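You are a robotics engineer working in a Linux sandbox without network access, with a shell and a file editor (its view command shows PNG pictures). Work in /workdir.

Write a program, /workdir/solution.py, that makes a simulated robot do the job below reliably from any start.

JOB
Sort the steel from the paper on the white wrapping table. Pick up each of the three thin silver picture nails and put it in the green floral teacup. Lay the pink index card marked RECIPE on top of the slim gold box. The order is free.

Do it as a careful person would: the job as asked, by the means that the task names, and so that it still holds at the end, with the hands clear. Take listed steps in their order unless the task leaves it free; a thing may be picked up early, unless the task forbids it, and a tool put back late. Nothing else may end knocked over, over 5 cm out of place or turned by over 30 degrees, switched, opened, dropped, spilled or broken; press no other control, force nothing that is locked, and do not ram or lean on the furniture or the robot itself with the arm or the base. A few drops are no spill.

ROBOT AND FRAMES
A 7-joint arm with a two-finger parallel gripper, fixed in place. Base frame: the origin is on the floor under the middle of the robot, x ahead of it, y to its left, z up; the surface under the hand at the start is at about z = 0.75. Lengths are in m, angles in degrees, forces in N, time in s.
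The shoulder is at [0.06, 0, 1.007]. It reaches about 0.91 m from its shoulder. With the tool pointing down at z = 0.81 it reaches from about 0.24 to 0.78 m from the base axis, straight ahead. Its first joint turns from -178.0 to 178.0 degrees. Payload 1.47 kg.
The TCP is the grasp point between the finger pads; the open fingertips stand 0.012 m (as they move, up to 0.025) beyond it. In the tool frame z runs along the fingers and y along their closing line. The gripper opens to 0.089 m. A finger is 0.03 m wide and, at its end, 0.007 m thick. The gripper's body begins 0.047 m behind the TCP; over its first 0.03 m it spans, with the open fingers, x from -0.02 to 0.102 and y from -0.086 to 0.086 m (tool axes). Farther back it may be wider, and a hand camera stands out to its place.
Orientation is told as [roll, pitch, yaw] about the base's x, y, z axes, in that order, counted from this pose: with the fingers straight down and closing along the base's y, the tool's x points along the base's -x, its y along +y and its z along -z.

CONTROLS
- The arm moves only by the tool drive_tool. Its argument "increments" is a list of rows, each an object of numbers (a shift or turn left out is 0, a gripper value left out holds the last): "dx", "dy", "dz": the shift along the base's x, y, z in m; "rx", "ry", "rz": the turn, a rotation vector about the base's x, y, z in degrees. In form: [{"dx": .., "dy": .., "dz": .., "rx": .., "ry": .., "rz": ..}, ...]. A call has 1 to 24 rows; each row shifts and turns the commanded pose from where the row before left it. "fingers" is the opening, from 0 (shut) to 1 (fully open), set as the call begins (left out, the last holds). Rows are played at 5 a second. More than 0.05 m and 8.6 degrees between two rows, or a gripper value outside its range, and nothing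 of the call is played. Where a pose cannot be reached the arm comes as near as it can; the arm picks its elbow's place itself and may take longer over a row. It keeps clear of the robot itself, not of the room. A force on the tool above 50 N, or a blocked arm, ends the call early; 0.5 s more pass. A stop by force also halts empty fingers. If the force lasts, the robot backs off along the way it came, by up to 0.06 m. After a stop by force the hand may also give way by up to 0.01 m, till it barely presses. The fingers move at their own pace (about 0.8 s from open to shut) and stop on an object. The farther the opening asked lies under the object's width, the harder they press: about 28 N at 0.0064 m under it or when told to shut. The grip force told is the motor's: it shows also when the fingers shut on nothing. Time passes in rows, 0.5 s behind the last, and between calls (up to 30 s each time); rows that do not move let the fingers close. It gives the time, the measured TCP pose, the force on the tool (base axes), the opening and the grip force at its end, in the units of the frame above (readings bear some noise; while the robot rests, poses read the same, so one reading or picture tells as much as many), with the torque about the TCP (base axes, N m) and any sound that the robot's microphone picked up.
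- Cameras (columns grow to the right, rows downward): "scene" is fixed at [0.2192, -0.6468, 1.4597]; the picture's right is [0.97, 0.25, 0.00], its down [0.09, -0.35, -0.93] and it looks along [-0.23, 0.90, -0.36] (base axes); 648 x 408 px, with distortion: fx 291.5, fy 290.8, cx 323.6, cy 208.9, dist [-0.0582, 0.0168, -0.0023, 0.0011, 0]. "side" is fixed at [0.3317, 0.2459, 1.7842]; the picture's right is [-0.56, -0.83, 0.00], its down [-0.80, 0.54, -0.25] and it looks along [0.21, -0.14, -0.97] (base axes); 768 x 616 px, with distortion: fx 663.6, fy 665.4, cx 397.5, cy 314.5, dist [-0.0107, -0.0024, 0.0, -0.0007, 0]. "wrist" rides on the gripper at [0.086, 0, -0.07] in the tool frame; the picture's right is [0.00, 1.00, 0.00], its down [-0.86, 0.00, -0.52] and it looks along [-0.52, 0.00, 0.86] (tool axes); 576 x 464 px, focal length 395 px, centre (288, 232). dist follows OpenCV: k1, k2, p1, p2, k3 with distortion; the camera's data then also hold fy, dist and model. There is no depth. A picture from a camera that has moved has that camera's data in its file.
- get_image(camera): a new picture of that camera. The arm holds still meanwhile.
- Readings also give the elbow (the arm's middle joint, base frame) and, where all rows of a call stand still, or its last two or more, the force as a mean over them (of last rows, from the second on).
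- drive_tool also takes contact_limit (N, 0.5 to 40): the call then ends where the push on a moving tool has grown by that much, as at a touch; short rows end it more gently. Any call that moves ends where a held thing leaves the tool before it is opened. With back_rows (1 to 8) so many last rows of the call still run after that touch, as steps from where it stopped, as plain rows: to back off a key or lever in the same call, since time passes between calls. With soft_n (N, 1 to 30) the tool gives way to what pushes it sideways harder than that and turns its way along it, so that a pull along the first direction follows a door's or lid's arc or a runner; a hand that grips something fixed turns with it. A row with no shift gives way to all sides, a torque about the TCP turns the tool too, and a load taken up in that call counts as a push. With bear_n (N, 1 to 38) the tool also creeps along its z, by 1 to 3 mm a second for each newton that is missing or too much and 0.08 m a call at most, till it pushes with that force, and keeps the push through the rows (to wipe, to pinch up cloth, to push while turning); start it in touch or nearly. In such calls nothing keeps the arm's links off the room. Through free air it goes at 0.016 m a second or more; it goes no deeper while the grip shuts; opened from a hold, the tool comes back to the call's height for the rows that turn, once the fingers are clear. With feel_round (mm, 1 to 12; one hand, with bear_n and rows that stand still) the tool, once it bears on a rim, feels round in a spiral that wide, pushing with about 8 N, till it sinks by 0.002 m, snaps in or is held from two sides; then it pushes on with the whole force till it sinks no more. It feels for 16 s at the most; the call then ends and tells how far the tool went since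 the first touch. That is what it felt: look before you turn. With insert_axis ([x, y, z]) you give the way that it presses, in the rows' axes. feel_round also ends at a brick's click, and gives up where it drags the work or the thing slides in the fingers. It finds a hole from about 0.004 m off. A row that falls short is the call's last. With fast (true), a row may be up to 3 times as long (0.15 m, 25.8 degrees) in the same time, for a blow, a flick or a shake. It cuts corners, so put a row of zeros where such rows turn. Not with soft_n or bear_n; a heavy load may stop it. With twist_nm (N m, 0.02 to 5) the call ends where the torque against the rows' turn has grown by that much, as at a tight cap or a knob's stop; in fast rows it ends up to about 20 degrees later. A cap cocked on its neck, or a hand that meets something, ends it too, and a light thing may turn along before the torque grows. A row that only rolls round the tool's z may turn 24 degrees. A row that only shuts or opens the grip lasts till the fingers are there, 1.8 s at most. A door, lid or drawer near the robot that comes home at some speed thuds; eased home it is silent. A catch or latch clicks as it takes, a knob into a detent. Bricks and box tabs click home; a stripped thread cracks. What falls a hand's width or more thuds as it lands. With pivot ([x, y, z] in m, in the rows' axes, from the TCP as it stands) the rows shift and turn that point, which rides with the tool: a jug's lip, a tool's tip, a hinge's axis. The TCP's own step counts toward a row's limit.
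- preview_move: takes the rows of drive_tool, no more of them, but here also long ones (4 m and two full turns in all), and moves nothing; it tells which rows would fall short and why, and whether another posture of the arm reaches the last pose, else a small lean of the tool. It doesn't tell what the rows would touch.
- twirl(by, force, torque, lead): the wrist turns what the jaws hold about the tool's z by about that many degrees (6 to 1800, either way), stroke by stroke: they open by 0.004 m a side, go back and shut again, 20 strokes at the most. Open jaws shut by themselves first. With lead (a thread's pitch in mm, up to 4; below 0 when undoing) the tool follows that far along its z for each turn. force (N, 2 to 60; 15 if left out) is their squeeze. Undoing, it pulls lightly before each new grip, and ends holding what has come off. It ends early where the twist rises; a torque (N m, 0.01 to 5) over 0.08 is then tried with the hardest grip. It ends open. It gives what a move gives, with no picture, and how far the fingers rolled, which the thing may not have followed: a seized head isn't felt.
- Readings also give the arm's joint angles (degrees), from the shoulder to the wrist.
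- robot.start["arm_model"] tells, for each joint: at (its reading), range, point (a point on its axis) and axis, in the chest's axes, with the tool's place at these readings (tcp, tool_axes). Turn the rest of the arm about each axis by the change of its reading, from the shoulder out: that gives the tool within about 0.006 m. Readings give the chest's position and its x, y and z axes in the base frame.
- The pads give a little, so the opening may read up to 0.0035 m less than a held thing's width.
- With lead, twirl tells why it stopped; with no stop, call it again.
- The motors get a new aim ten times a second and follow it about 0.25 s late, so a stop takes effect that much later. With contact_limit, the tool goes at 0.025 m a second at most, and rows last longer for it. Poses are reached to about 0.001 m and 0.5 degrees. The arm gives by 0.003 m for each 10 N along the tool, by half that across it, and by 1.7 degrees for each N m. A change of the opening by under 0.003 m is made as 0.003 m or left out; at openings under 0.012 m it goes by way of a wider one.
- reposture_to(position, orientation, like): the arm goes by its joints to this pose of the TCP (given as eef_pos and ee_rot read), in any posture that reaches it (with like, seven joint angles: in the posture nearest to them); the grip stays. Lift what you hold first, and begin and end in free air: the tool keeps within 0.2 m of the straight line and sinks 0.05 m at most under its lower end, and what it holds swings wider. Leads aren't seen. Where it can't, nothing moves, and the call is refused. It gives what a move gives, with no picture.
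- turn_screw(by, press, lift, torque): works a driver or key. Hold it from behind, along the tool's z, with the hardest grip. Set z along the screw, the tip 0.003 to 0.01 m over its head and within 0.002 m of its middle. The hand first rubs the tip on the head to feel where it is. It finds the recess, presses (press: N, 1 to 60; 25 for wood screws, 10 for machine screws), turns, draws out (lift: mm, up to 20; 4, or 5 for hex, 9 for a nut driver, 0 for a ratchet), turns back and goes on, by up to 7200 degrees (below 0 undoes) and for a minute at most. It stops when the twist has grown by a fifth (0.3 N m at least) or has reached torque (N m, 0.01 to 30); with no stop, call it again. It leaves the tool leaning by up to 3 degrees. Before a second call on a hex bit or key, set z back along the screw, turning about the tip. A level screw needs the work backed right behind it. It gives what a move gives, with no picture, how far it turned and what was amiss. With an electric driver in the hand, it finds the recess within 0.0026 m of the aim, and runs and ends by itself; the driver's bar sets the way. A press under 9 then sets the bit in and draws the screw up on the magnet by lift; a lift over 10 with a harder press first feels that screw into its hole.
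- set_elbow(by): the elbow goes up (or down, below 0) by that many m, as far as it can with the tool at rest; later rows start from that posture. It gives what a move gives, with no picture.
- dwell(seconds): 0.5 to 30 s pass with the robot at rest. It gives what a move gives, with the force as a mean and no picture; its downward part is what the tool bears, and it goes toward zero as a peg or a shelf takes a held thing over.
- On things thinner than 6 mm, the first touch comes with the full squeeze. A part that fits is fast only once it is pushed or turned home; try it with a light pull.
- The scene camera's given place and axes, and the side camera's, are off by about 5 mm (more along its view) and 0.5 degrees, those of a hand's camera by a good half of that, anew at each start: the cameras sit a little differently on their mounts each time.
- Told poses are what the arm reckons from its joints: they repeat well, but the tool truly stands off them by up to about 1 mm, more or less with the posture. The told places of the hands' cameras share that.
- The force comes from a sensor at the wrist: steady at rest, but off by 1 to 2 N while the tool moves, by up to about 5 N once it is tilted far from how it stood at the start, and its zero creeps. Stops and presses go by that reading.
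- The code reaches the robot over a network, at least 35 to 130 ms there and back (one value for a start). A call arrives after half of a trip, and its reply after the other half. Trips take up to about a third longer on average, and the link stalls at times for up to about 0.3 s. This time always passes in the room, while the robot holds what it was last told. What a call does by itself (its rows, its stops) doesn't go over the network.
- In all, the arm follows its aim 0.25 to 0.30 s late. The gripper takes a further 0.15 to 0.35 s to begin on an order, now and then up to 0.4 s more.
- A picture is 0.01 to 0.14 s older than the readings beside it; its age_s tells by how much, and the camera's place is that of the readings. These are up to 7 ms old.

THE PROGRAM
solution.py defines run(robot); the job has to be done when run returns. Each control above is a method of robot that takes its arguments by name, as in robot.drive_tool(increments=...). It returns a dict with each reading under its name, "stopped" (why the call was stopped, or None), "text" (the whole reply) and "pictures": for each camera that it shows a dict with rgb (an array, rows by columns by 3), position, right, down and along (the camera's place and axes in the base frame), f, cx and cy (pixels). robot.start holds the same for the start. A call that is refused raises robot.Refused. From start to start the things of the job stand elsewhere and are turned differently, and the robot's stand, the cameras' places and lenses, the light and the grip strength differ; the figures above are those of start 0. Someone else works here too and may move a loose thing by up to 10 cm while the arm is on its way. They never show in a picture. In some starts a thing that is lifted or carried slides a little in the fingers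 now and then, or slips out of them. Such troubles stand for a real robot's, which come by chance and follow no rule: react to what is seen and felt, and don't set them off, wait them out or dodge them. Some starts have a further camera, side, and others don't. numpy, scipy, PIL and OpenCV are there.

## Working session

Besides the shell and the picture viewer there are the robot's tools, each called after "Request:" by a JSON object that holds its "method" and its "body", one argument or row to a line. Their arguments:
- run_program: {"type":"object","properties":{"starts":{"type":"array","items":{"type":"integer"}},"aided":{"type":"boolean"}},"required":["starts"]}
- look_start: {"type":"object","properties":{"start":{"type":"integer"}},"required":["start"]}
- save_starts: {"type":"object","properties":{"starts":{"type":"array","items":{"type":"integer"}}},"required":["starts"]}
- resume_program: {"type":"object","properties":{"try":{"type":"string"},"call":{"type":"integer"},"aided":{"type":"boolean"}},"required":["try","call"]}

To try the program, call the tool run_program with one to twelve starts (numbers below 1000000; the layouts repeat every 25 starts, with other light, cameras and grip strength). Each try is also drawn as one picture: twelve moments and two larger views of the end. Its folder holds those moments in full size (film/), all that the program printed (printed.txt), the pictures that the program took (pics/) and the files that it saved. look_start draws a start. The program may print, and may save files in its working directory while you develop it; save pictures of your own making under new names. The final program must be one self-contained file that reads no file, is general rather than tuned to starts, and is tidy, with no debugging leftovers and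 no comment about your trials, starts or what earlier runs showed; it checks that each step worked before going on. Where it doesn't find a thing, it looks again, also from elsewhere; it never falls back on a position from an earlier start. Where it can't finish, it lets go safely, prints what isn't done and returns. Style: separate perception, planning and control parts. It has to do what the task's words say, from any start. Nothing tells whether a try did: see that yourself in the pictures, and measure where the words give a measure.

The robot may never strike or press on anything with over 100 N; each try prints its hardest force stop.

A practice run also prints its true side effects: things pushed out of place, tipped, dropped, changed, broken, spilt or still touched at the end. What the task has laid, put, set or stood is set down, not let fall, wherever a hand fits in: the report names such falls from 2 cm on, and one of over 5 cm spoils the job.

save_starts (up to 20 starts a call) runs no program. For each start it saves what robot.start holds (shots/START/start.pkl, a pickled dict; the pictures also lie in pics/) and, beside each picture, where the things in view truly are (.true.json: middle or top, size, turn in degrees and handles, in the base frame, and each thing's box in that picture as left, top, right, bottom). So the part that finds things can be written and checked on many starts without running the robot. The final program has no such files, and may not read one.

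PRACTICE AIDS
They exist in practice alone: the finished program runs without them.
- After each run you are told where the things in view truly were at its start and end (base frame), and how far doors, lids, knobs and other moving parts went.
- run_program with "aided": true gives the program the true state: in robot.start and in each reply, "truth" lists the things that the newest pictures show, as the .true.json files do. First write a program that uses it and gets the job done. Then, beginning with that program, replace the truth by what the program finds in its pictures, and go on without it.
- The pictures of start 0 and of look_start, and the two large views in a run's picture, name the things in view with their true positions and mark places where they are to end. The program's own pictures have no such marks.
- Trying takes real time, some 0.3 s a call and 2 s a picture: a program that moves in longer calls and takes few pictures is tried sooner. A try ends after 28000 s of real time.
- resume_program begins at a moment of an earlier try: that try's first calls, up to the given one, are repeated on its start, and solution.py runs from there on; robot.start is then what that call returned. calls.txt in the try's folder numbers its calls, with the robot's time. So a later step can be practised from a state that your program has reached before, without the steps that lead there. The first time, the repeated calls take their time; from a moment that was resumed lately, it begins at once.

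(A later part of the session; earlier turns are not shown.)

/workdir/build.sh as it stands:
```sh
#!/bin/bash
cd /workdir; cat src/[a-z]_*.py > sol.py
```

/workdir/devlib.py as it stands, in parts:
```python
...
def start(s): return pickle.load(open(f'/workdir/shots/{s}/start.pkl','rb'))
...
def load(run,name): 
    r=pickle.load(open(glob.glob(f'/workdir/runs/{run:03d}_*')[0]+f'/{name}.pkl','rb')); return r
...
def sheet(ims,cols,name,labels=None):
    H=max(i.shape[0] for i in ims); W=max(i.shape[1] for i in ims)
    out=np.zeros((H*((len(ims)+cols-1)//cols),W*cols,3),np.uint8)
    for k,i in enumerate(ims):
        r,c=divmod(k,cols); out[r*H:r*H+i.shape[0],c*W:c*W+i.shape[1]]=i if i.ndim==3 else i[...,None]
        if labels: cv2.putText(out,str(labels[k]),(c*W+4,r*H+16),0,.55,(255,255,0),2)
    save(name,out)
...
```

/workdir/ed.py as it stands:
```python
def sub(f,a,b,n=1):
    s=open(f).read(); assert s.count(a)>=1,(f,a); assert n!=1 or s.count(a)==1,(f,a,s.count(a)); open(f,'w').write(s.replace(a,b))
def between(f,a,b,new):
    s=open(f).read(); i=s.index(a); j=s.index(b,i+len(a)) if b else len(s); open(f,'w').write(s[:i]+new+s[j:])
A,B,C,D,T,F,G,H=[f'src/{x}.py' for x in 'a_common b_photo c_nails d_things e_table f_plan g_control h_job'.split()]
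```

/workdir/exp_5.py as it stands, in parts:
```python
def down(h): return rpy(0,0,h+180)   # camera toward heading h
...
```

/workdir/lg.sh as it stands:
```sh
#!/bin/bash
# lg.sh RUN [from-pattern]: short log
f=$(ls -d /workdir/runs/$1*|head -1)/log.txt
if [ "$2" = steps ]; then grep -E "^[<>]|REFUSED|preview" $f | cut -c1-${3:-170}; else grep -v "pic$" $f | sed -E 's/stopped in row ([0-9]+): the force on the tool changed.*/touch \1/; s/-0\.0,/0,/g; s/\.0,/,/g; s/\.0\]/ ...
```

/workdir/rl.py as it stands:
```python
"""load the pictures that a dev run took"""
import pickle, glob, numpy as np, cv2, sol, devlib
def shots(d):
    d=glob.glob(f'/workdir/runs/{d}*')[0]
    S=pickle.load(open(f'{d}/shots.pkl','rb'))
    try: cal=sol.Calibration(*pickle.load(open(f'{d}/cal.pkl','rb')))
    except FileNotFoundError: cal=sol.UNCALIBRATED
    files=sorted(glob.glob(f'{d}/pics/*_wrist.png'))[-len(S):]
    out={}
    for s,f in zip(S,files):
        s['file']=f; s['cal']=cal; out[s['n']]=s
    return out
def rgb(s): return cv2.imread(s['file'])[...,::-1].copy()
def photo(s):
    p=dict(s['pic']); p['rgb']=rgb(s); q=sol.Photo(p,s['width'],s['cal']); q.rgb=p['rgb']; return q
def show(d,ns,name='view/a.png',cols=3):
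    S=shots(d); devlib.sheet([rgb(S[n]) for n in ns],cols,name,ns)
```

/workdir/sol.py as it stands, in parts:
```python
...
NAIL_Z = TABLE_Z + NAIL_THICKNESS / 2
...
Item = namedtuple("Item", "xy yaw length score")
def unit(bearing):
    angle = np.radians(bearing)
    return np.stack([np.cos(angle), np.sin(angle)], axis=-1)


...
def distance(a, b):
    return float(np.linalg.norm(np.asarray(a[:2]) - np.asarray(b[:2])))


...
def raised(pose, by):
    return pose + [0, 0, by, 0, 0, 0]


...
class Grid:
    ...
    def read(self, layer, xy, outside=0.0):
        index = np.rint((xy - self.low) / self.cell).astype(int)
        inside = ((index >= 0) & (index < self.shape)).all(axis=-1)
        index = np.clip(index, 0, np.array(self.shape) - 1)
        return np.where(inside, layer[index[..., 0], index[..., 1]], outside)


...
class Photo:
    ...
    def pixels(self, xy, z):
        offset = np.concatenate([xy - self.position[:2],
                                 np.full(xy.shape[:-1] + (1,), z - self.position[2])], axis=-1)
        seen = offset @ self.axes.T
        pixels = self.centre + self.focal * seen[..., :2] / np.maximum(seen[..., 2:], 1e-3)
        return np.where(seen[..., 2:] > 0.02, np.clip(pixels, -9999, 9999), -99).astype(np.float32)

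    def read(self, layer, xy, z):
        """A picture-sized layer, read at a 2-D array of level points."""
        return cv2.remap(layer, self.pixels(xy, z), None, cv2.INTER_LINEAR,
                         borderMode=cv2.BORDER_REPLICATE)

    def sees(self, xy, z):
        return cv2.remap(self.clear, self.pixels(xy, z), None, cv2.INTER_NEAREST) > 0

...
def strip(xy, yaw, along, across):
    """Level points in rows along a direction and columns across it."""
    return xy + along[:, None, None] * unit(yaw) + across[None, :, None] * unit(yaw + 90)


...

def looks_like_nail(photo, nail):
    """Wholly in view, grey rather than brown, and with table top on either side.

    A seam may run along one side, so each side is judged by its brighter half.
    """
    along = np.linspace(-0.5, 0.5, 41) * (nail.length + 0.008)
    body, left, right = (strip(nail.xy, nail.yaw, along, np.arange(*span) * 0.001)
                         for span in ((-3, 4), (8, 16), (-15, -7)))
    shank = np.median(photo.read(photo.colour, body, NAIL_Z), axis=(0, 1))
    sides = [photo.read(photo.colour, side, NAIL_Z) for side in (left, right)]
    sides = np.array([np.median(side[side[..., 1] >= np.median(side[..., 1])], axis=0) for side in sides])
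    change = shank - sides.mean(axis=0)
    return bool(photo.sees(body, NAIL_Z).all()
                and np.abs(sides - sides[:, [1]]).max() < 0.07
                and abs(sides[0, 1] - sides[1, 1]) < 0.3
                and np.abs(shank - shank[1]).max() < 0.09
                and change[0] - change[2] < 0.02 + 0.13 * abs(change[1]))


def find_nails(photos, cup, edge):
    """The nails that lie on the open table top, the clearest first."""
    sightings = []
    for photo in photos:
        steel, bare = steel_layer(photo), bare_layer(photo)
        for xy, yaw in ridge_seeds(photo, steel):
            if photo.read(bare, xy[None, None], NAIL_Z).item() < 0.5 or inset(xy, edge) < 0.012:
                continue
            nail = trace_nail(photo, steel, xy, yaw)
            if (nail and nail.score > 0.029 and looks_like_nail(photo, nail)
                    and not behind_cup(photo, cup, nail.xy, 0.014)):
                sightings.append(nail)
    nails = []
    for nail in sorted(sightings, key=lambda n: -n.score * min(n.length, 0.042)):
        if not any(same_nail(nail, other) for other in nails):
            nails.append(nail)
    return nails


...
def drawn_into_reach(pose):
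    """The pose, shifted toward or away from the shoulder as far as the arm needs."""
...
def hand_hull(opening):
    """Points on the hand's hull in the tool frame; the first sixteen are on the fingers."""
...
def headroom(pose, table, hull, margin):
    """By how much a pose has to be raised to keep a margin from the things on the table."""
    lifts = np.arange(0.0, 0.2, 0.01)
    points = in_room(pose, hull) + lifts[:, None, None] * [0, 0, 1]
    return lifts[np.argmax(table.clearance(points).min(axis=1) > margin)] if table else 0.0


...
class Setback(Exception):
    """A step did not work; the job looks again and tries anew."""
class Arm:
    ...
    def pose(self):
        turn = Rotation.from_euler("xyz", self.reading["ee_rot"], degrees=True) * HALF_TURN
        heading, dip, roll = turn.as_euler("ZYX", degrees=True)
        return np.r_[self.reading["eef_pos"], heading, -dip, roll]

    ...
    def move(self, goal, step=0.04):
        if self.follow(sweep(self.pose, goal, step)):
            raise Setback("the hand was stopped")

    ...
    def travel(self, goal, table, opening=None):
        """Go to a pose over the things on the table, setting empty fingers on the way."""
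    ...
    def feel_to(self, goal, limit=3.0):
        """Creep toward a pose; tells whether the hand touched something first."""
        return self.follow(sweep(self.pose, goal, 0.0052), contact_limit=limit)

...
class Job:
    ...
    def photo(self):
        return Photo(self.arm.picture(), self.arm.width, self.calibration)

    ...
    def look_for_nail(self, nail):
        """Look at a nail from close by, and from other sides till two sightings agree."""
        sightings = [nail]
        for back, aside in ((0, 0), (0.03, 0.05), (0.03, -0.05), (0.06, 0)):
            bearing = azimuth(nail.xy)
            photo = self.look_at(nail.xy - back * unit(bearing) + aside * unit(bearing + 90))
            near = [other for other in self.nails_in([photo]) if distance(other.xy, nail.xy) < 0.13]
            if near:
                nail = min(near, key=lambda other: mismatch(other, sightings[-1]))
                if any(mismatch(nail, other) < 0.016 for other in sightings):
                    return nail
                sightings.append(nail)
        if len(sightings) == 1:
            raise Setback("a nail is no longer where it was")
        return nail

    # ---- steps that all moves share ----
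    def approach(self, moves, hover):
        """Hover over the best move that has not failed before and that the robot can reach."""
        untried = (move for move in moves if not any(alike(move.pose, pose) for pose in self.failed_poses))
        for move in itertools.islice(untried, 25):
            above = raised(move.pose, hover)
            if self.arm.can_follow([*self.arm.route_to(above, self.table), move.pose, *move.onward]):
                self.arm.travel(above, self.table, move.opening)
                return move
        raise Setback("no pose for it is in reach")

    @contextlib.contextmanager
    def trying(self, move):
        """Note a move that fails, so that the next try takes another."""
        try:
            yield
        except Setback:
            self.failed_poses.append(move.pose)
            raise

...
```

```bash
cd /workdir && ./lg.sh 018_start157 steps 300 | grep -A3 -B1 -E "survey \{|RAISED" | tail -30; ./lg.sh 018_start161 steps 300 | grep -B4 -A6 RAISED; ./lg.sh 018_start158 steps 200 | grep -B3 -A40 RAISED | head -70; cat t_cands.py t_tune.py
```

```text
> survey []
< survey {'cup': ([0.613, 0.102], 200.0, 0.078, 0.044), 'box': ([0.797, -0.008], -53.7, 0.125, 0.908), 'card': ([0.572, 0.217], -3.9, 0.127, 0.961), 'edge': ([0.235, 0.444], -0.0, 0.36, 262.0), 'nails': [([0.583, 0.01], -48.5, 0.043, 0.07), ([0.439, 0.105], -39.3, 0.076, 0.07), ([0.514, 0.321], 74.1
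> look_for_nail [([0.583, 0.01], -48.5, 0.043, 0.07)]
< look_for_nail ([0.583, 0.009], -49.7, 0.044, 0.071)
> pick_nail [([0.583, 0.009], -49.7, 0.044, 0.071)]
--
80 reposture_to REFUSED it found no way there; nothing moved
< survey {'cup': ([0.612, 0.104], 205.0, 0.078, 0.053), 'box': ([0.795, -0.008], -53.8, 0.125, 0.884), 'card': ([0.573, 0.216], -4.4, 0.127, 0.959), 'edge': ([0.231, 0.413], -0.0, 0.248, 139.0), 'nails': [([0.796, -0.078], 41.4, 0.038, 0.095)], 'cal': [-0.0018, 0.0009, -0.0059]}
> look_for_nail [([0.796, -0.078], 41.4, 0.038, 0.095)]
< look_for_nail RAISED Setback('a nail is no longer where it was')
> recover []
> look_for_nail [([0.796, -0.078], 41.4, 0.038, 0.095)]
< look_for_nail RAISED Setback('a nail is no longer where it was')
> recover []
> survey []
< survey {'cup': ([0.613, 0.103], 205.0, 0.078, 0.055), 'box': ([0.796, -0.007], -54.0, 0.125, 0.852), 'card': ([0.573, 0.216], -4.1, 0.127, 0.917), 'edge': ([0.235, 0.45], -0.0, 0.36, 320.0), 'nails': [], 'cal': [-0.0018, 0.0009, -0.0059]}
> check_card []
> look_for ['card']
< look_for (([0.613, 0.105], 210.0, 0.078, 0.052), ([0.573, 0.216], -3.8, 0.127, 0.972))
< survey {'cup': ([0.283, 0.102], 50.0, 0.078, 0.055), 'box': ([0.744, 0.094], -54.5, 0.125, 0.862), 'card': ([0.26, 0.449], 52.1, 0.127, 0.963), 'edge': ([0.181, 0.447], -0.0, 0.312, 196.0), 'nails': [([0.693, 0.28], 45.9, 0.05, 0.094), ([0.487, 0.425], -48.3, 0.048, 0.085), ([0.376, 0.155], 87.9, 
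> look_for_nail [([0.487, 0.425], -48.3, 0.048, 0.085)]
< look_for_nail ([0.489, 0.424], -46.7, 0.048, 0.086)
> pick_nail [([0.489, 0.424], -46.7, 0.048, 0.086)]
< pick_nail RAISED Setback('the fingers did not land on the bare table')
> recover []
> look_for_nail [([0.487, 0.425], -48.3, 0.048, 0.085)]
< look_for_nail ([0.489, 0.424], -47.9, 0.048, 0.079)
> pick_nail [([0.489, 0.424], -47.9, 0.048, 0.079)]
< pick_nail ([0.488, 0.424, 0.777, 132.06, 10.0, 0.0], 0.28, [-0.005, 0.0, 0.025])
> lower_into_cup [([0.489, 0.424], -47.9, 0.048, 0.079)]
> take_card []
< take_card ([0.15, 0.423, 0.751, 89.016, 0.0, -90.0], [0.0, 0.0, 0.068])
> lower_onto_box []
< lower_onto_box RAISED Setback('it slipped out of the fingers')
> recover []
> check_card []
> look_for ['card']
< look_for (([0.449, 0.035], 275.0, 0.078, 0.055), ([0.431, 0.308], -14.8, 0.127, 0.972))
> dock_card []
> push [[255.183, 0.038, 7.0, 0.102]]
> look_for ['card']
< look_for (([0.449, 0.035], 275.0, 0.078, 0.055), ([0.446, 0.21], 26.0, 0.127, 0.971))
> push [[116.008, 0.038, 0.0, 0.27]]
> look_for ['card']
< look_for (([0.449, 0.035], 275.0, 0.078, 0.055), ([0.328, 0.454], 26.0, 0.127, 0.972))
> push [[206.0, 0.064, -4.5, 0.12]]
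> look_for ['card']
< look_for (([0.449, 0.035], 275.0, 0.078, 0.055), ([0.215, 0.444], -5.3, 0.127, 0.971))
> take_card []
< take_card ([0.15, 0.45, 0.751, 84.749, 0.0, -90.0], [0.0, 0.0, 0.066])
> lower_onto_box []
> box_in_place []
< box_in_place (True, ([0.746, -0.01], -54.8, 0.125, 0.868))
< lower_onto_box ([0.746, -0.01], -54.8, 0.125, 0.868)
> check_card []
> look_for ['card']
< look_for (([0.449, 0.035], 275.0, 0.078, 0.055), ([0.743, 0.007], -54.8, 0.127, 0.893))
> recover []
"""cache traced candidates of all open-hand pictures, with truth"""
import rl,sol,numpy as np,cv2,glob,pickle,sys,os
from sol import *
from multiprocessing import Pool
def one(d):
    name=os.path.basename(d); S=rl.shots(name); out=[]; tr=[]
    box=None
    for n,s in S.items():
        for t in s['truth'] or []:
            if 'gold' in t['name'] and box is None: box=t['centre']
    edge=Item(np.array([box[0]-.56,0]),0,0,0)
    for n,s in S.items():
        if s['width']<.08 or s['pos'][2]<.87 or n>330: continue
        p=rl.photo(s); T=s['truth'] or []
        nails=[t for t in T if 'nail' in t['name'] and t['centre'][2]<.754]
        cup=[t for t in T if 'cup' in t['name']]
        cup=Item(np.array(cup[0]['centre'][:2])-.014*unit(cup[0]['yaw']),0,0,0) if cup else None
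        steel,bare=steel_layer(p),bare_layer(p)
        vis=[]
        for t in nails:
            pts=strip(np.array(t['centre'][:2]),t['yaw'],np.linspace(-.5,.5,21)*(t['size'][0]+.012),np.arange(-5,6)*.001)
            if p.sees(pts,NAIL_Z).all() and not behind_cup(p,cup,np.array(t['centre'][:2]),.014): vis.append(t); tr.append((name,n,tuple(t['centre']),t['size'][0],s['pos'][2]))
        for xy,yaw in ridge_seeds(p,steel):
            if p.read(bare,xy[None,None],NAIL_Z).item()<.5 or inset(xy,edge)<.012: continue
            c=trace_nail(p,steel,xy,yaw)
            if not c or behind_cup(p,cup,c.xy,.014): continue
            m=[t for t in nails if same_nail(c,Item(np.array(t['centre'][:2]),t['yaw'],0,0))]
            pts=strip(c.xy,c.yaw,np.linspace(-.5,.5,41)*(c.length+.008),np.arange(-18,19)*.001)
            out.append(dict(run=name,n=n,c=tuple(c),true=m[0] if m else None,vis=bool(m and m[0] in vis),col=p.read(p.colour,pts,NAIL_Z),sees=p.sees(pts,NAIL_Z),ok=looks_like_nail(p,c),z=s['pos'][2],
               crop=p.read(p.rgb,strip(c.xy,c.yaw,np.arange(-50,51)*.001,np.arange(-18,19)*.001),NAIL_Z)))
    return out,tr
if __name__=='__main__':
    cv2.setNumThreads(1)
    D=sorted(glob.glob('runs/015_*')+glob.glob('runs/016_*'))
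    with Pool(2) as p: R=p.map(one,D,1)
    pickle.dump((sum((r[0] for r in R),[]),sum((r[1] for r in R),[])),open('cands.pkl','wb'))
import pickle,numpy as np,devlib,cv2,collections
C,TR=pickle.load(open('cands.pkl','rb'))
print(len(C),len(TR))
def feats(c):
    col=c['col']; shank=np.median(col[:,15:22],axis=(0,1))
    sides=[]
    for f in (col[:,3:11],col[:,26:34]):
        f=f.reshape(-1,3); sides.append(np.median(f[f[:,1]>=np.median(f[:,1])],axis=0))
    sides=np.array(sides); ch=shank-sides.mean(0)
    return dict(tint=np.abs(sides-sides[:,[1]]).max(),diff=abs(sides[0,1]-sides[1,1]),grey=np.abs(shank-shank[1]).max(),brown=ch[0]-ch[2]-.13*abs(ch[1]),score=c['c'][3],dark=ch[1])
def new(c):
    f=feats(c); return c['sees'][:,15:22].all() and f['tint']<.07 and f['diff']<.3 and f['grey']<.09 and f['brown']<.02 and f['score']>.026
old=lambda c:c['ok'] and c['c'][3]>.026
for name,t in (('old',old),('new',new)):
    hit={(c['run'],c['n'],tuple(c['true']['centre'])) for c in C if c['true'] and t(c)}
    miss=[x for x in TR if x[:3] not in hit]
    false={(c['run'],c['n'],tuple(np.round(c['c'][0],2))):c for c in C if not c['true'] and t(c)}
    print(name,'miss',len(miss),[(m[0][-3:],m[1],m[3],round(m[4],2)) for m in miss],'false',len(false))
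F=list(false.values()); 
for c in F: print(c['run'][-3:],c['n'],np.round(c['c'][0],3),round(c['c'][2],3),{k:round(float(v),3) for k,v in feats(c).items()})
T=[c for c in C if c['vis']]
for k in feats(T[0]): print(k,np.percentile([feats(c)[k] for c in T],[0,1,5,50,95,99,100]).round(3))
best={}
for c in T:
    if new(c):
        k=(c['run'],c['n'],tuple(c['true']['centre'])); s=c['c'][3]*min(c['c'][2],.042)
        if k not in best or s>best[k][0]: best[k]=(s,c)
E=[(round(c['c'][2]-c['true']['size'][0],3),c) for _,c in best.values()]
print(sorted(collections.Counter(e for e,_ in E).items()))
bad=[c for e,c in E if e<-.003 or e>.007]
devlib.sheet([cv2.resize(c['crop'],None,fx=3,fy=3) for c in F+bad],16,'view/a.png',[f"F{c['run'][-3:]}" for c in F]+[f"{c['run'][-3:]} {c['c'][2]*1000:.0f}/{c['true']['size'][0]*1000:.0f}" for c in bad])
```

```bash
cd /workdir && cat > t_spots.py <<'E'
"""t_spots.py RUN x y ...: pictures in which a nail is found near the spot"""
import sys,cv2,numpy as np,devlib,rl
from t_map import *
ims=[];names=[]
a=sys.argv[1:]
for run,x,y in zip(a[::3],a[1::3],a[2::3]):
    S=rl.shots(run); xy=np.array([float(x),float(y)]); k=0
    edge=Item(np.array([.18,.4]),0,0,0)
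    for n,s in S.items():
        ph=rl.photo(s)
        if s['width']<.08 or not ph.sees(xy[None,None],NAIL_Z).all(): continue
        for nail in find_nails([ph],None,edge):
            if distance(nail.xy,xy)<.03 and k<4:
                im=ph.rgb.copy(); p=ph.pixels(nail.xy+np.array([[-.5],[.5]])*nail.length*unit(nail.yaw)+.012*unit(nail.yaw+90),NAIL_Z)
                cv2.line(im,tuple(map(int,p[0])),tuple(map(int,p[1])),(0,255,0),1)
                ims.append(im); names.append(f'{run[-3:]} {n} {nail.score:.3f} {nail.length:.3f}'); k+=1
devlib.sheet([cv2.resize(i,None,fx=.8,fy=.8,interpolation=cv2.INTER_AREA) for i in ims],4,'view/a.png',names)
E
python3 t_spots.py 018_start165 .855 .04 018_start168 .54 -.2
```

```text
(no output)
```

View /workdir/view/a.png

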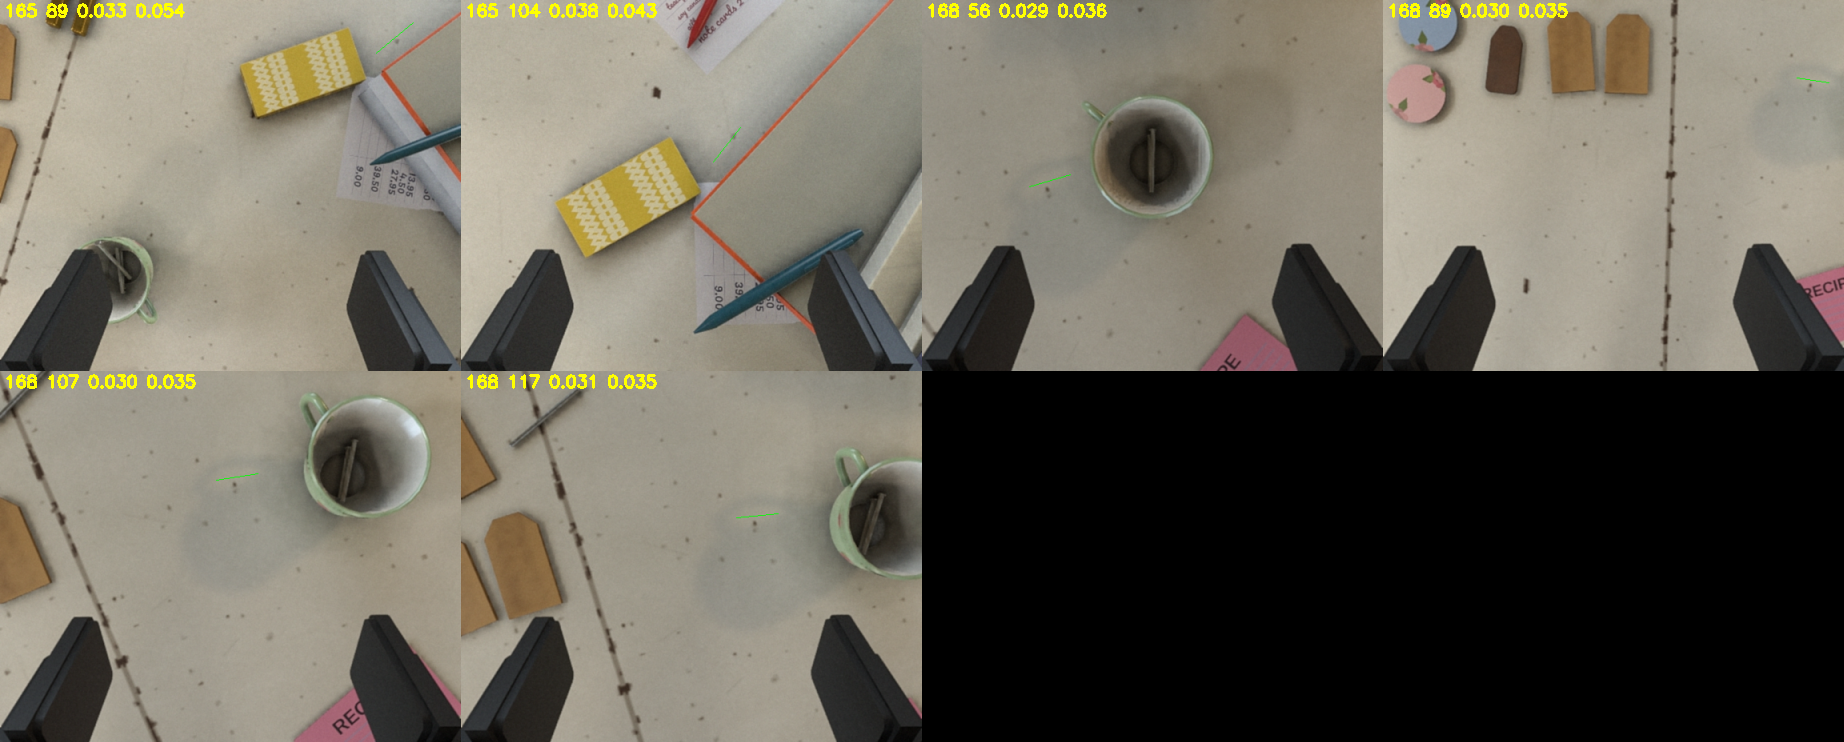

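```bash
cd /workdir && sed -i "s#glob.glob('runs/016_\*'))#glob.glob('runs/016_*')+glob.glob('runs/018_*'))#" t_cands.py && time python3 t_cands.py
```

```text
real	2m2.849s
user	3m56.960s
sys	0m1.104s
```

```bash
cd /workdir && cat > t_tune2.py <<'E'
import pickle,numpy as np,devlib,cv2,collections
from scipy import ndimage
C,TR=pickle.load(open('cands.pkl','rb'))
print(len(C),len(TR))
def feats(c):
    col=c['col']; g=col[4:-4].mean(axis=2)
    prof=np.median(g,axis=0)
    core=prof[11:26]
    # darkest line against the brighter neighbours 5 mm off, both sides
    valley=max(min(prof[i-7:i].max(),prof[i+1:i+8].max())-prof[i] for i in range(13,24))
    rows=np.array([max(min(r[i-7:i].max(),r[i+1:i+8].max())-r[i] for i in range(13,24)) for r in ndimage.uniform_filter1d(g,3,axis=0)])
    return dict(valley=valley,v20=np.percentile(rows,20),score=c['c'][3],len=c['c'][2])
ok=lambda c:c['ok'] and c['c'][3]>.024
T=[c for c in C if c['vis'] and ok(c)]
best={}
for c in T:
    k=(c['run'],c['n'],tuple(c['true']['centre'])); s=c['c'][3]*min(c['c'][2],.042)
    if k not in best or s>best[k][0]: best[k]=(s,c)
T=[c for _,c in best.values()]
miss=[x for x in TR if x[:3] not in best]; print('miss',len(miss),[(m[0][-3:],m[1],m[3],round(m[4],2)) for m in miss])
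for k in feats(T[0]): print(k,np.percentile([feats(c)[k] for c in T],[0,.5,1,2,5,50,95,100]).round(3))
F=list({(c['run'],c['n'],tuple(np.round(c['c'][0],2))):c for c in C if not c['true'] and ok(c)}.values())
for c in F: print(c['run'][-3:],c['n'],np.round(c['c'][0],3),{k:round(float(v),3) for k,v in feats(c).items()})
W=sorted(T,key=lambda c:feats(c)['valley'])[:16]
devlib.sheet([cv2.resize(c['crop'],None,fx=3,fy=3) for c in F+W],16,'view/a.png',[f"F{c['run'][-3:]}" for c in F]+[f"{c['run'][-3:]} {feats(c)['valley']:.2f}" for c in W])
E
python3 t_tune2.py
```

```text
5470 457
miss 9 [('128', 21, 0.075, 0.92), ('128', 39, 0.075, 0.92), ('140', 5, 0.042, 1.03), ('140', 181, 0.042, 1.03), ('140', 258, 0.042, 1.03), ('148', 36, 0.05, 0.91), ('149', 18, 0.05, 1.03), ('165', 5, 0.042, 1.03), ('166', 14, 0.042, 1.03)]
valley [0.108 0.131 0.137 0.155 0.181 0.347 0.585 1.032]
v20 [0.071 0.102 0.111 0.115 0.148 0.313 0.535 0.918]
score [0.029 0.034 0.036 0.043 0.046 0.069 0.103 0.136]
len [0.035 0.04  0.041 0.042 0.042 0.052 0.079 0.081]
133 14 [ 0.806 -0.109] {'valley': 0.014, 'v20': 0.003, 'score': 0.025, 'len': 0.055}
133 14 [ 0.791 -0.099] {'valley': 0.011, 'v20': 0.006, 'score': 0.025, 'len': 0.067}
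135 89 [0.799 0.042] {'valley': 0.1, 'v20': 0.062, 'score': 0.025, 'len': 0.072}
143 38 [ 0.54  -0.204] {'valley': 0.033, 'v20': 0.034, 'score': 0.028, 'len': 0.036}
143 57 [ 0.54  -0.206] {'valley': 0.03, 'v20': 0.031, 'score': 0.026, 'len': 0.035}
143 257 [ 0.54  -0.207] {'valley': 0.037, 'v20': 0.032, 'score': 0.027, 'len': 0.038}
157 86 [ 0.796 -0.078] {'valley': 0.173, 'v20': 0.133, 'score': 0.095, 'len': 0.038}
165 5 [0.292 0.401] {'valley': 0.419, 'v20': 0.239, 'score': 0.068, 'len': 0.044}
165 87 [ 0.833 -0.021] {'valley': 0.194, 'v20': 0.074, 'score': 0.074, 'len': 0.068}
165 89 [0.861 0.037] {'valley': -0.001, 'v20': 0.007, 'score': 0.033, 'len': 0.054}
165 104 [0.85  0.041] {'valley': 0.059, 'v20': 0.041, 'score': 0.038, 'len': 0.043}
168 20 [ 0.54 -0.2 ] {'valley': 0.035, 'v20': 0.031, 'score': 0.027, 'len': 0.035}
168 37 [ 0.539 -0.207] {'valley': 0.038, 'v20': 0.029, 'score': 0.027, 'len': 0.036}
168 56 [ 0.539 -0.207] {'valley': 0.038, 'v20': 0.031, 'score': 0.029, 'len': 0.036}
168 68 [ 0.54  -0.202] {'valley': 0.034, 'v20': 0.026, 'score': 0.024, 'len': 0.036}
168 89 [ 0.54 -0.2 ] {'valley': 0.038, 'v20': 0.034, 'score': 0.03, 'len': 0.035}
168 91 [ 0.54  -0.201] {'valley': 0.03, 'v20': 0.026, 'score': 0.027, 'len': 0.036}
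168 107 [ 0.539 -0.204] {'valley': 0.037, 'v20': 0.034, 'score': 0.03, 'len': 0.035}
168 117 [ 0.541 -0.203] {'valley': 0.034, 'v20': 0.034, 'score': 0.031, 'len': 0.035}
168 143 [ 0.539 -0.205] {'valley': 0.032, 'v20': 0.032, 'score': 0.027, 'len': 0.035}
168 186 [ 0.54  -0.204] {'valley': 0.033, 'v20': 0.032, 'score': 0.029, 'len': 0.035}
```

View /workdir/view/a.png

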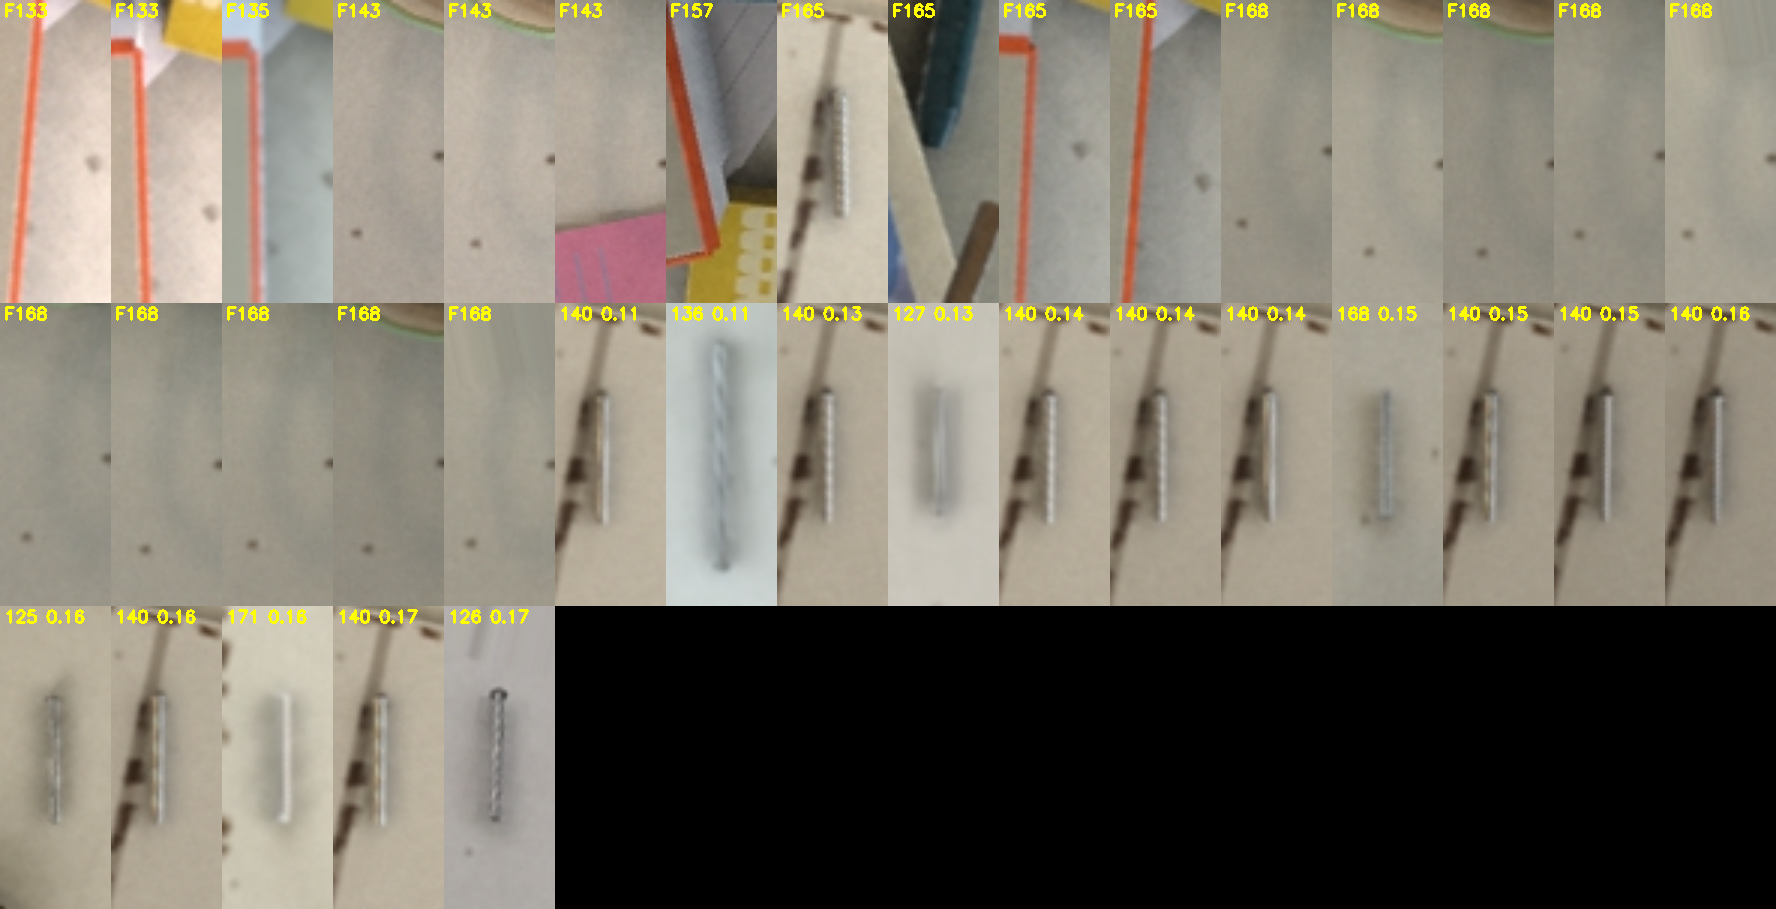

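```bash
cd /workdir && ./lg.sh 018_start161 230 | grep -A22 -m1 "> look_for_nail" ; ./lg.sh 018_start158 230 | grep -B3 -A8 -m1 "RAISED"; ./lg.sh 018_start165 260 | grep -B6 -A3 "hand was stopped"; python3 -c "
import rl
S=rl.shots('018_start161'); print(list(S)[:14]); rl.show('018_start161',list(S)[8:10],cols=2)"
```

```text
> look_for_nail [([0.487, 0.425], -48.3, 0.048, 0.085)]
19    t32 4  [0.4471, 0.3858, 0.9165] [0, 31, -135] F [-0.5, 0.1, 0.3] w 0.0889 q [40, 4, 5, 135, -1, 10, 1]  
       T [('nail', [0.694, 0.279, 0.752], -134, 0), ('acup', [0.291, 0.111, 0.778], 50, 0), ('nail', [0.487, 0.426, 0.752], 129, 0), ('nail', [0.378, 0.153, 0.752], -92, 0), ('card', [0.261, 0.449, 0.751], 52, 0), (' box', [0.745,
< look_for_nail ([0.489, 0.424], -46.7, 0.048, 0.086)
> pick_nail [([0.489, 0.424], -46.7, 0.048, 0.086)]
22    t36 15 {'fingers': 0.28} [0.4886, 0.4236, 0.8045] [0, 0, -46] F [-0.3, 0.3, 0] w 0.0254 q [36, 37, 11, 94, -8, 50, -84]  
23    t38 7 {'contact_limit': 3.0} [0.4883, 0.4244, 0.7791] [0, 0, -46] F [0, 0.2, 0.8] w 0.0254 q [36, 39, 10, 94, -9, 47, -83] touch 7
< pick_nail RAISED Setback('the fingers did not land on the bare table')
> recover []
24    t39 4  [0.488, 0.4241, 0.8559] [0, 0, -46] F [-0.2, 0.2, -0.1] w 0.0254 q [35, 32, 12, 92, -8, 57, -84]  
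> look_for_nail [([0.487, 0.425], -48.3, 0.048, 0.085)]
25    t43 13 {'fingers': 1.0} [0.4472, 0.3848, 0.9153] [0, 31, -135] F [-0.5, -0.4, -0.1] w 0.0889 q [41, 4, 4, 135, -1, 10, 1]  
       T [('nail', [0.694, 0.279, 0.752], -134, 0), ('acup', [0.291, 0.111, 0.778], 50, 0), ('nail', [0.487, 0.426, 0.752], 129, 0), ('nail', [0.378, 0.153, 0.752], -92, 0), ('card', [0.261, 0.449, 0.751], 52, 0), (' box', [0.745,
< look_for_nail ([0.489, 0.424], -47.9, 0.048, 0.079)
> pick_nail [([0.489, 0.424], -47.9, 0.048, 0.079)]
28    t47 14 {'fingers': 0.28} [0.4871, 0.425, 0.8078] [0, 10, -48] F [-0.2, 0.1, 0] w 0.0254 q [29, 37, 15, 94, 1, 50, -91]  
29    t49 8 {'contact_limit': 3.0} [0.4894, 0.4241, 0.7775] [0, 10, -48] F [-0.4, 0.1, 0.7] w 0.0254 q [29, 40, 15, 94, 1, 47, -92] touch 8
30    t51 1 {'fingers': 0.0} [0.4894, 0.4241, 0.7775] [0, 10, -48] F [-0.4, 0.1, 0.2] w 0.0039 q [29, 40, 15, 94, 1, 47, -92]  
31    t53 4  [0.4888, 0.4244, 0.8072] [0, 10, -48] F [-0.2, 0.2, 0] w 0.0039 q [29, 37, 16, 94, 1, 50, -91]  
< pick_nail ([0.488, 0.424, 0.777, 132.06, 10, 0], 0.28, [-0.005, 0, 0.025])
> lower_into_cup [([0.489, 0.424], -47.9, 0.048, 0.079)]
> look_for ['cup']
32    t57 17  [0.2888, 0.1031, 0.9397] [0, 7, -156] F [-0.2, 0.2, -0.6] w 0.0039 q [11, -54, 12, 163, 11, 63, -10]  
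< take_card ([0.15, 0.423, 0.751, 89.016, 0, -90], [0, 0, 0.068])
> lower_onto_box []
142    t215 24  [0.3904, 0.3145, 0.8671] [77, 0, -116] F [0.1, 0, 0.1] w 0.0 q [49, 26, 26, 128, -82, 93, 64] stopped in row 18: the held thing left the tool; the commanded pose is now the measured one 
< lower_onto_box RAISED Setback('it slipped out of the fingers')
> recover []
> check_card []
> look_for ['card']
143    t219 13 {'fingers': 1.0} [0.1975, 0.3695, 0.9162] [0, 31, -110] F [-0.1, -0.3, 0.4] w 0.0889 q [73, -27, -5, 165, -7, 11, 5]  
       T [('nail', [0.449, 0.034, 0.766], 6, 2), ('acup', [0.449, 0.023, 0.778], -84, 0), ('nail', [0.448, 0.035, 0.76], 6, 2), ('nail', [0.449, 0.026, 0.781], 95, 42), ('card', [0.429, 0.309, 0.751], 165, 0), (' box', [0.745, -0.
145    t220 3  [0.1959, 0.3616, 1.026] [0, 31, -110] F [0.2, 0.2, -0.1] w 0.0889 q [74, -41, -4, 154, -5, 36, 3]  
147    t223 6  [0.3884, 0.2731, 0.9147] [0, 31, -140] F [-0.2, 0.4, 0.1] w 0.0889 q [48, -19, -11, 158, -13, 9, 9]  
       T [('nail', [0.449, 0.034, 0.766], 6, 2), ('acup', [0.449, 0.023, 0.778], -84, 0), ('nail', [0.448, 0.035, 0.76], 6, 2), ('nail', [0.449, 0.026, 0.781], 95, 42), ('card', [0.429, 0.309, 0.751], 165, 0), (' box', [0.745, -0.
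       T [('nail', [0.53, 0.271, 0.764], 25, 70), ('acup', [0.525, 0.259, 0.778], -119, 0), ('nail', [0.53, 0.27, 0.759], 22, 72), ('nail', [0.544, 0.274, 0.783], -148, 46), ('card', [0.361, 0.269, 0.751], -68, 0), (' box', [0.795, 0.143, 0.758], -54, 0), ('ki
107    t141 2  [0.7342, 0.0329, 0.9562] [0, 31, -177] F [-0.1, 0, -0.4] w 0.0888 q [4, 22, -2, 103, 2, 24, -1]  
       T [('nail', [0.53, 0.271, 0.764], 25, 70), ('acup', [0.525, 0.259, 0.778], -119, 0), ('nail', [0.53, 0.27, 0.759], 22, 72), ('nail', [0.544, 0.274, 0.783], -148, 46), ('card', [0.361, 0.269, 0.751], -68, 0), (' box', [0.795, 0.143, 0.758], -54, 0), ('ki
< look_for_nail ([0.85, 0.041], -32.3, 0.043, 0.038)
> pick_nail [([0.85, 0.041], -32.3, 0.043, 0.038)]
110    t144 7 {'fingers': 0.28} [0.8492, 0.0375, 0.8447] [0, 32, 147] F [0.9, 1.5, 0] w 0.0316 q [18, 60, -21, 59, -5, 39, 48] stopped in row 7: the arm was blocked (hand on something outside); the commanded pose is now the measured one 
< pick_nail RAISED Setback('the hand was stopped')
> recover []
111    t146 1  [0.8484, 0.0376, 0.8566] [0, 32, 147] F [0.1, 1.1, 1.2] w 0.0252 q [18, 59, -22, 59, -5, 40, 47]  
> survey []
[3, 5, 7, 9, 12, 14, 16, 18, 20, 26, 33, 36, 38, 42]
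```

View /workdir/view/a.png

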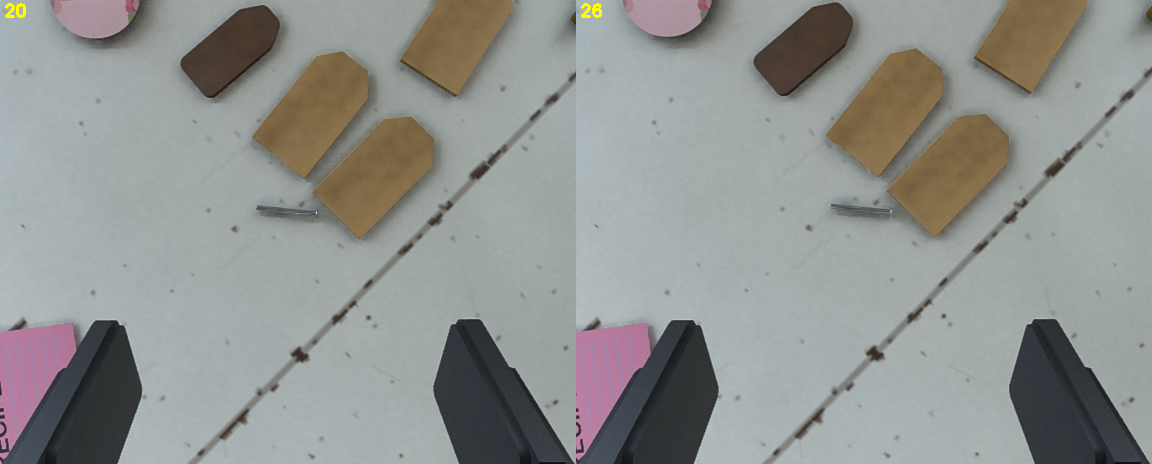

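```bash
cd /workdir && python3 - <<'E'
from ed import *
sub(C,'''def looks_like_nail(photo, nail):
    """Wholly in view, grey rather than brown, and with table top on either side.
''','''def darkest_line(photo, nail):
    """How much darker a line along a nail is than both its sides; a soft shadow has none."""
    points = strip(nail.xy, nail.yaw, np.linspace(-0.5, 0.5, 33) * nail.length, np.arange(-12, 13) * 0.001)
    light = np.median(photo.read(photo.colour, points, NAIL_Z).mean(axis=2), axis=0)
    return max(min(light[i - 7:i].max(), light[i + 1:i + 8].max()) - light[i] for i in range(7, 18))


def looks_like_nail(photo, nail):
    """Wholly in view, sharply drawn, grey rather than brown, and with table top on either side.
''')
sub(C,"""    return bool(photo.sees(body, NAIL_Z).all()
""","""    return bool(photo.sees(body, NAIL_Z).all()
                and darkest_line(photo, nail) > 0.08
""")
sub(C,"nail.score > 0.029","nail.score > 0.027")
sub(H,"""        if len(sightings) == 1:
            raise Setback("a nail is no longer where it was")
        return nail
""","""        raise Setback("a nail is not to be found again")
""")
sub(H,"""                self.arm.travel(above, self.table, move.opening)
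                return move
        raise Setback("no pose for it is in reach")
""","""                with self.trying(move):
                    self.come_down_to(above, move.opening)
                return move
        raise Setback("no pose for it is in reach")

    def come_down_to(self, pose, opening):
        \"\"\"Travel to a pose. Where the map shows a thing there, feel the last of the way down.\"\"\"
        lift = headroom(pose, self.table, hand_hull(opening or self.arm.opening), 0.0)
        self.arm.travel(drawn_into_reach(raised(pose, lift)), self.table, opening)
        if lift and self.arm.feel_to(pose):
            raise Setback("something is in the hand's way")
""")
E
./build.sh; grep -n "def headroom" -A6 sol.py; time python3 t_cands.py; python3 t_tune2.py | cut -c1-250
```

```text
720:def headroom(pose, table, hull, margin):
721-    """By how much a pose has to be raised to keep a margin from the things on the table."""
722-    lifts = np.arange(0.0, 0.2, 0.01)
723-    points = in_room(pose, hull) + lifts[:, None, None] * [0, 0, 1]
724-    return lifts[np.argmax(table.clearance(points).min(axis=1) > margin)] if table else 0.0
725-
726-
5470 457
miss 9 [('128', 21, 0.075, 0.92), ('128', 39, 0.075, 0.92), ('140', 5, 0.042, 1.03), ('140', 181, 0.042, 1.03), ('140', 258, 0.042, 1.03), ('148', 36, 0.05, 0.91), ('149', 18, 0.05, 1.03), ('165', 5, 0.042, 1.03), ('166', 14, 0.042, 1.03)]
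valley [0.108 0.131 0.137 0.155 0.181 0.347 0.585 1.032]
v20 [0.071 0.102 0.111 0.115 0.148 0.313 0.535 0.918]
score [0.029 0.034 0.036 0.043 0.046 0.069 0.103 0.136]
len [0.035 0.04  0.041 0.042 0.042 0.052 0.079 0.081]
135 89 [0.799 0.042] {'valley': 0.1, 'v20': 0.062, 'score': 0.025, 'len': 0.072}
157 86 [ 0.796 -0.078] {'valley': 0.173, 'v20': 0.133, 'score': 0.095, 'len': 0.038}
165 5 [0.292 0.401] {'valley': 0.419, 'v20': 0.239, 'score': 0.068, 'len': 0.044}
165 87 [ 0.833 -0.021] {'valley': 0.194, 'v20': 0.074, 'score': 0.074, 'len': 0.068}
real	2m6.183s
user	4m4.954s
sys	0m0.906s
```

```bash
cd /workdir && python3 - <<'E'
from ed import *
between(H,"""                with self.trying(move):
                    self.come_down_to""","    @contextlib.contextmanager","""                self.come_down(move, above)
                return move
        raise Setback("no pose for it is in reach")

    def come_down(self, move, above):
        \"\"\"Travel to the pose above a move. If the map shows a thing there, feel the way down to it.\"\"\"
        lift = headroom(above, self.table, hand_hull(move.opening or self.arm.opening), 0.0)
        self.arm.travel(drawn_into_reach(raised(above, lift)) if lift else above, self.table, move.opening)
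        with self.trying(move):
            if lift and self.arm.feel_to(above):
                raise Setback("something is in the hand's way")

""")
E
cat > build.sh <<'E'
#!/bin/bash
cd /workdir; python3 - <<'P'
import glob
open('sol.py','w').write("\n\n\n".join(open(f).read().strip("\n") for f in sorted(glob.glob('src/[a-z]_*.py')))+"\n")
P
E
./build.sh; cat > lint.py <<'E'
import ast,re,collections,sys
s=open('sol.py').read(); t=ast.parse(s)
words=collections.Counter(re.findall(r'[A-Za-z_]\w*',s))
for n in ast.walk(t):
    if isinstance(n,(ast.FunctionDef,ast.ClassDef)) and words[n.name]<2: print('unused def',n.name)
    if isinstance(n,ast.FunctionDef):
        st={x.id for x in ast.walk(n) if isinstance(x,ast.Name) and isinstance(x.ctx,ast.Store)}|{a.arg for a in n.args.args}
        ld={x.id for x in ast.walk(n) if isinstance(x,ast.Name) and isinstance(x.ctx,ast.Load)}
        for v in st-ld-{'_','self','cls'}: print('unused var',n.name,v)
    if isinstance(n,ast.Attribute) and isinstance(n.ctx,ast.Store) and words[n.attr]<2: print('unused attr',n.attr)
for n in t.body:
    if isinstance(n,ast.Assign):
        for x in ast.walk(n.targets[0]):
            if isinstance(x,ast.Name) and words[x.id]<2: print('unused const',x.id)
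    if isinstance(n,(ast.Import,ast.ImportFrom)):
        for a in n.names:
            if words[a.asname or a.name]<2: print('unused import',a.name)
L=s.split('\n')
print('lines',len(L),'over110',sum(len(l)>110 for l in L))
for i,l in enumerate(L,1):
    if len(l)>110 or l!=l.rstrip(): print(i,len(l),l)
print([m.start() for m in re.finditer(r'\n{4,}',s)])
E
python3 lint.py
```

```text
lines 1463 over110 11
703 113         if np.linalg.norm(rows[:, :3], axis=1).max() < step and np.linalg.norm(rows[:, 3:], axis=1).max() < turn:
735 116                           + 0.3 * np.linalg.norm(across[:, :2] - end[:2], axis=1) for end in (start, goal)], axis=0)
749 115     for detour in np.array([0, -0.12, -0.25] if load is None else [0, -0.12, 0.12, -0.25]) * distance(start, goal):
757 119             gaps = [table.inset(xy), *(ROOM.read(layer, xy) for layer in (table.to_cup, table.to_card, table.to_flat))]
817 111         pose = pose_placing(grasp.middle, [*(cup.xy + shift * unit(heading)), TABLE_Z + height], heading, lean)
820 116             options.append((crowding(table, pose, 0.17, False) + 0.4 * (turn / 150) ** 2 + 8 * cramped, Move(pose)))
841 117     return np.array([(a, b) for a in shares for b in shares if max(abs(a), abs(b)) == 1]) * [half_length, half_width]
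880 114                 room_for_pusher(start - (setback + FINGER_HALF_WIDTH + PUSH_GAP) * unit(bearing), bearing, table))
883 115                         & (table.inset(xy) > np.where(outward, min(DOCK_INSET - 0.004, least_inset), least_inset)))
888 114             stroke = np.c_[bearing[state, 0, 0], np.full(len(state), setback), curvatures[bend, 0], lengths[step]]
1316 113             if distance(other.xy, self.cup.xy) < 0.09 and not any(same_nail(other, n) for n in self.loose_nails):
[]
```

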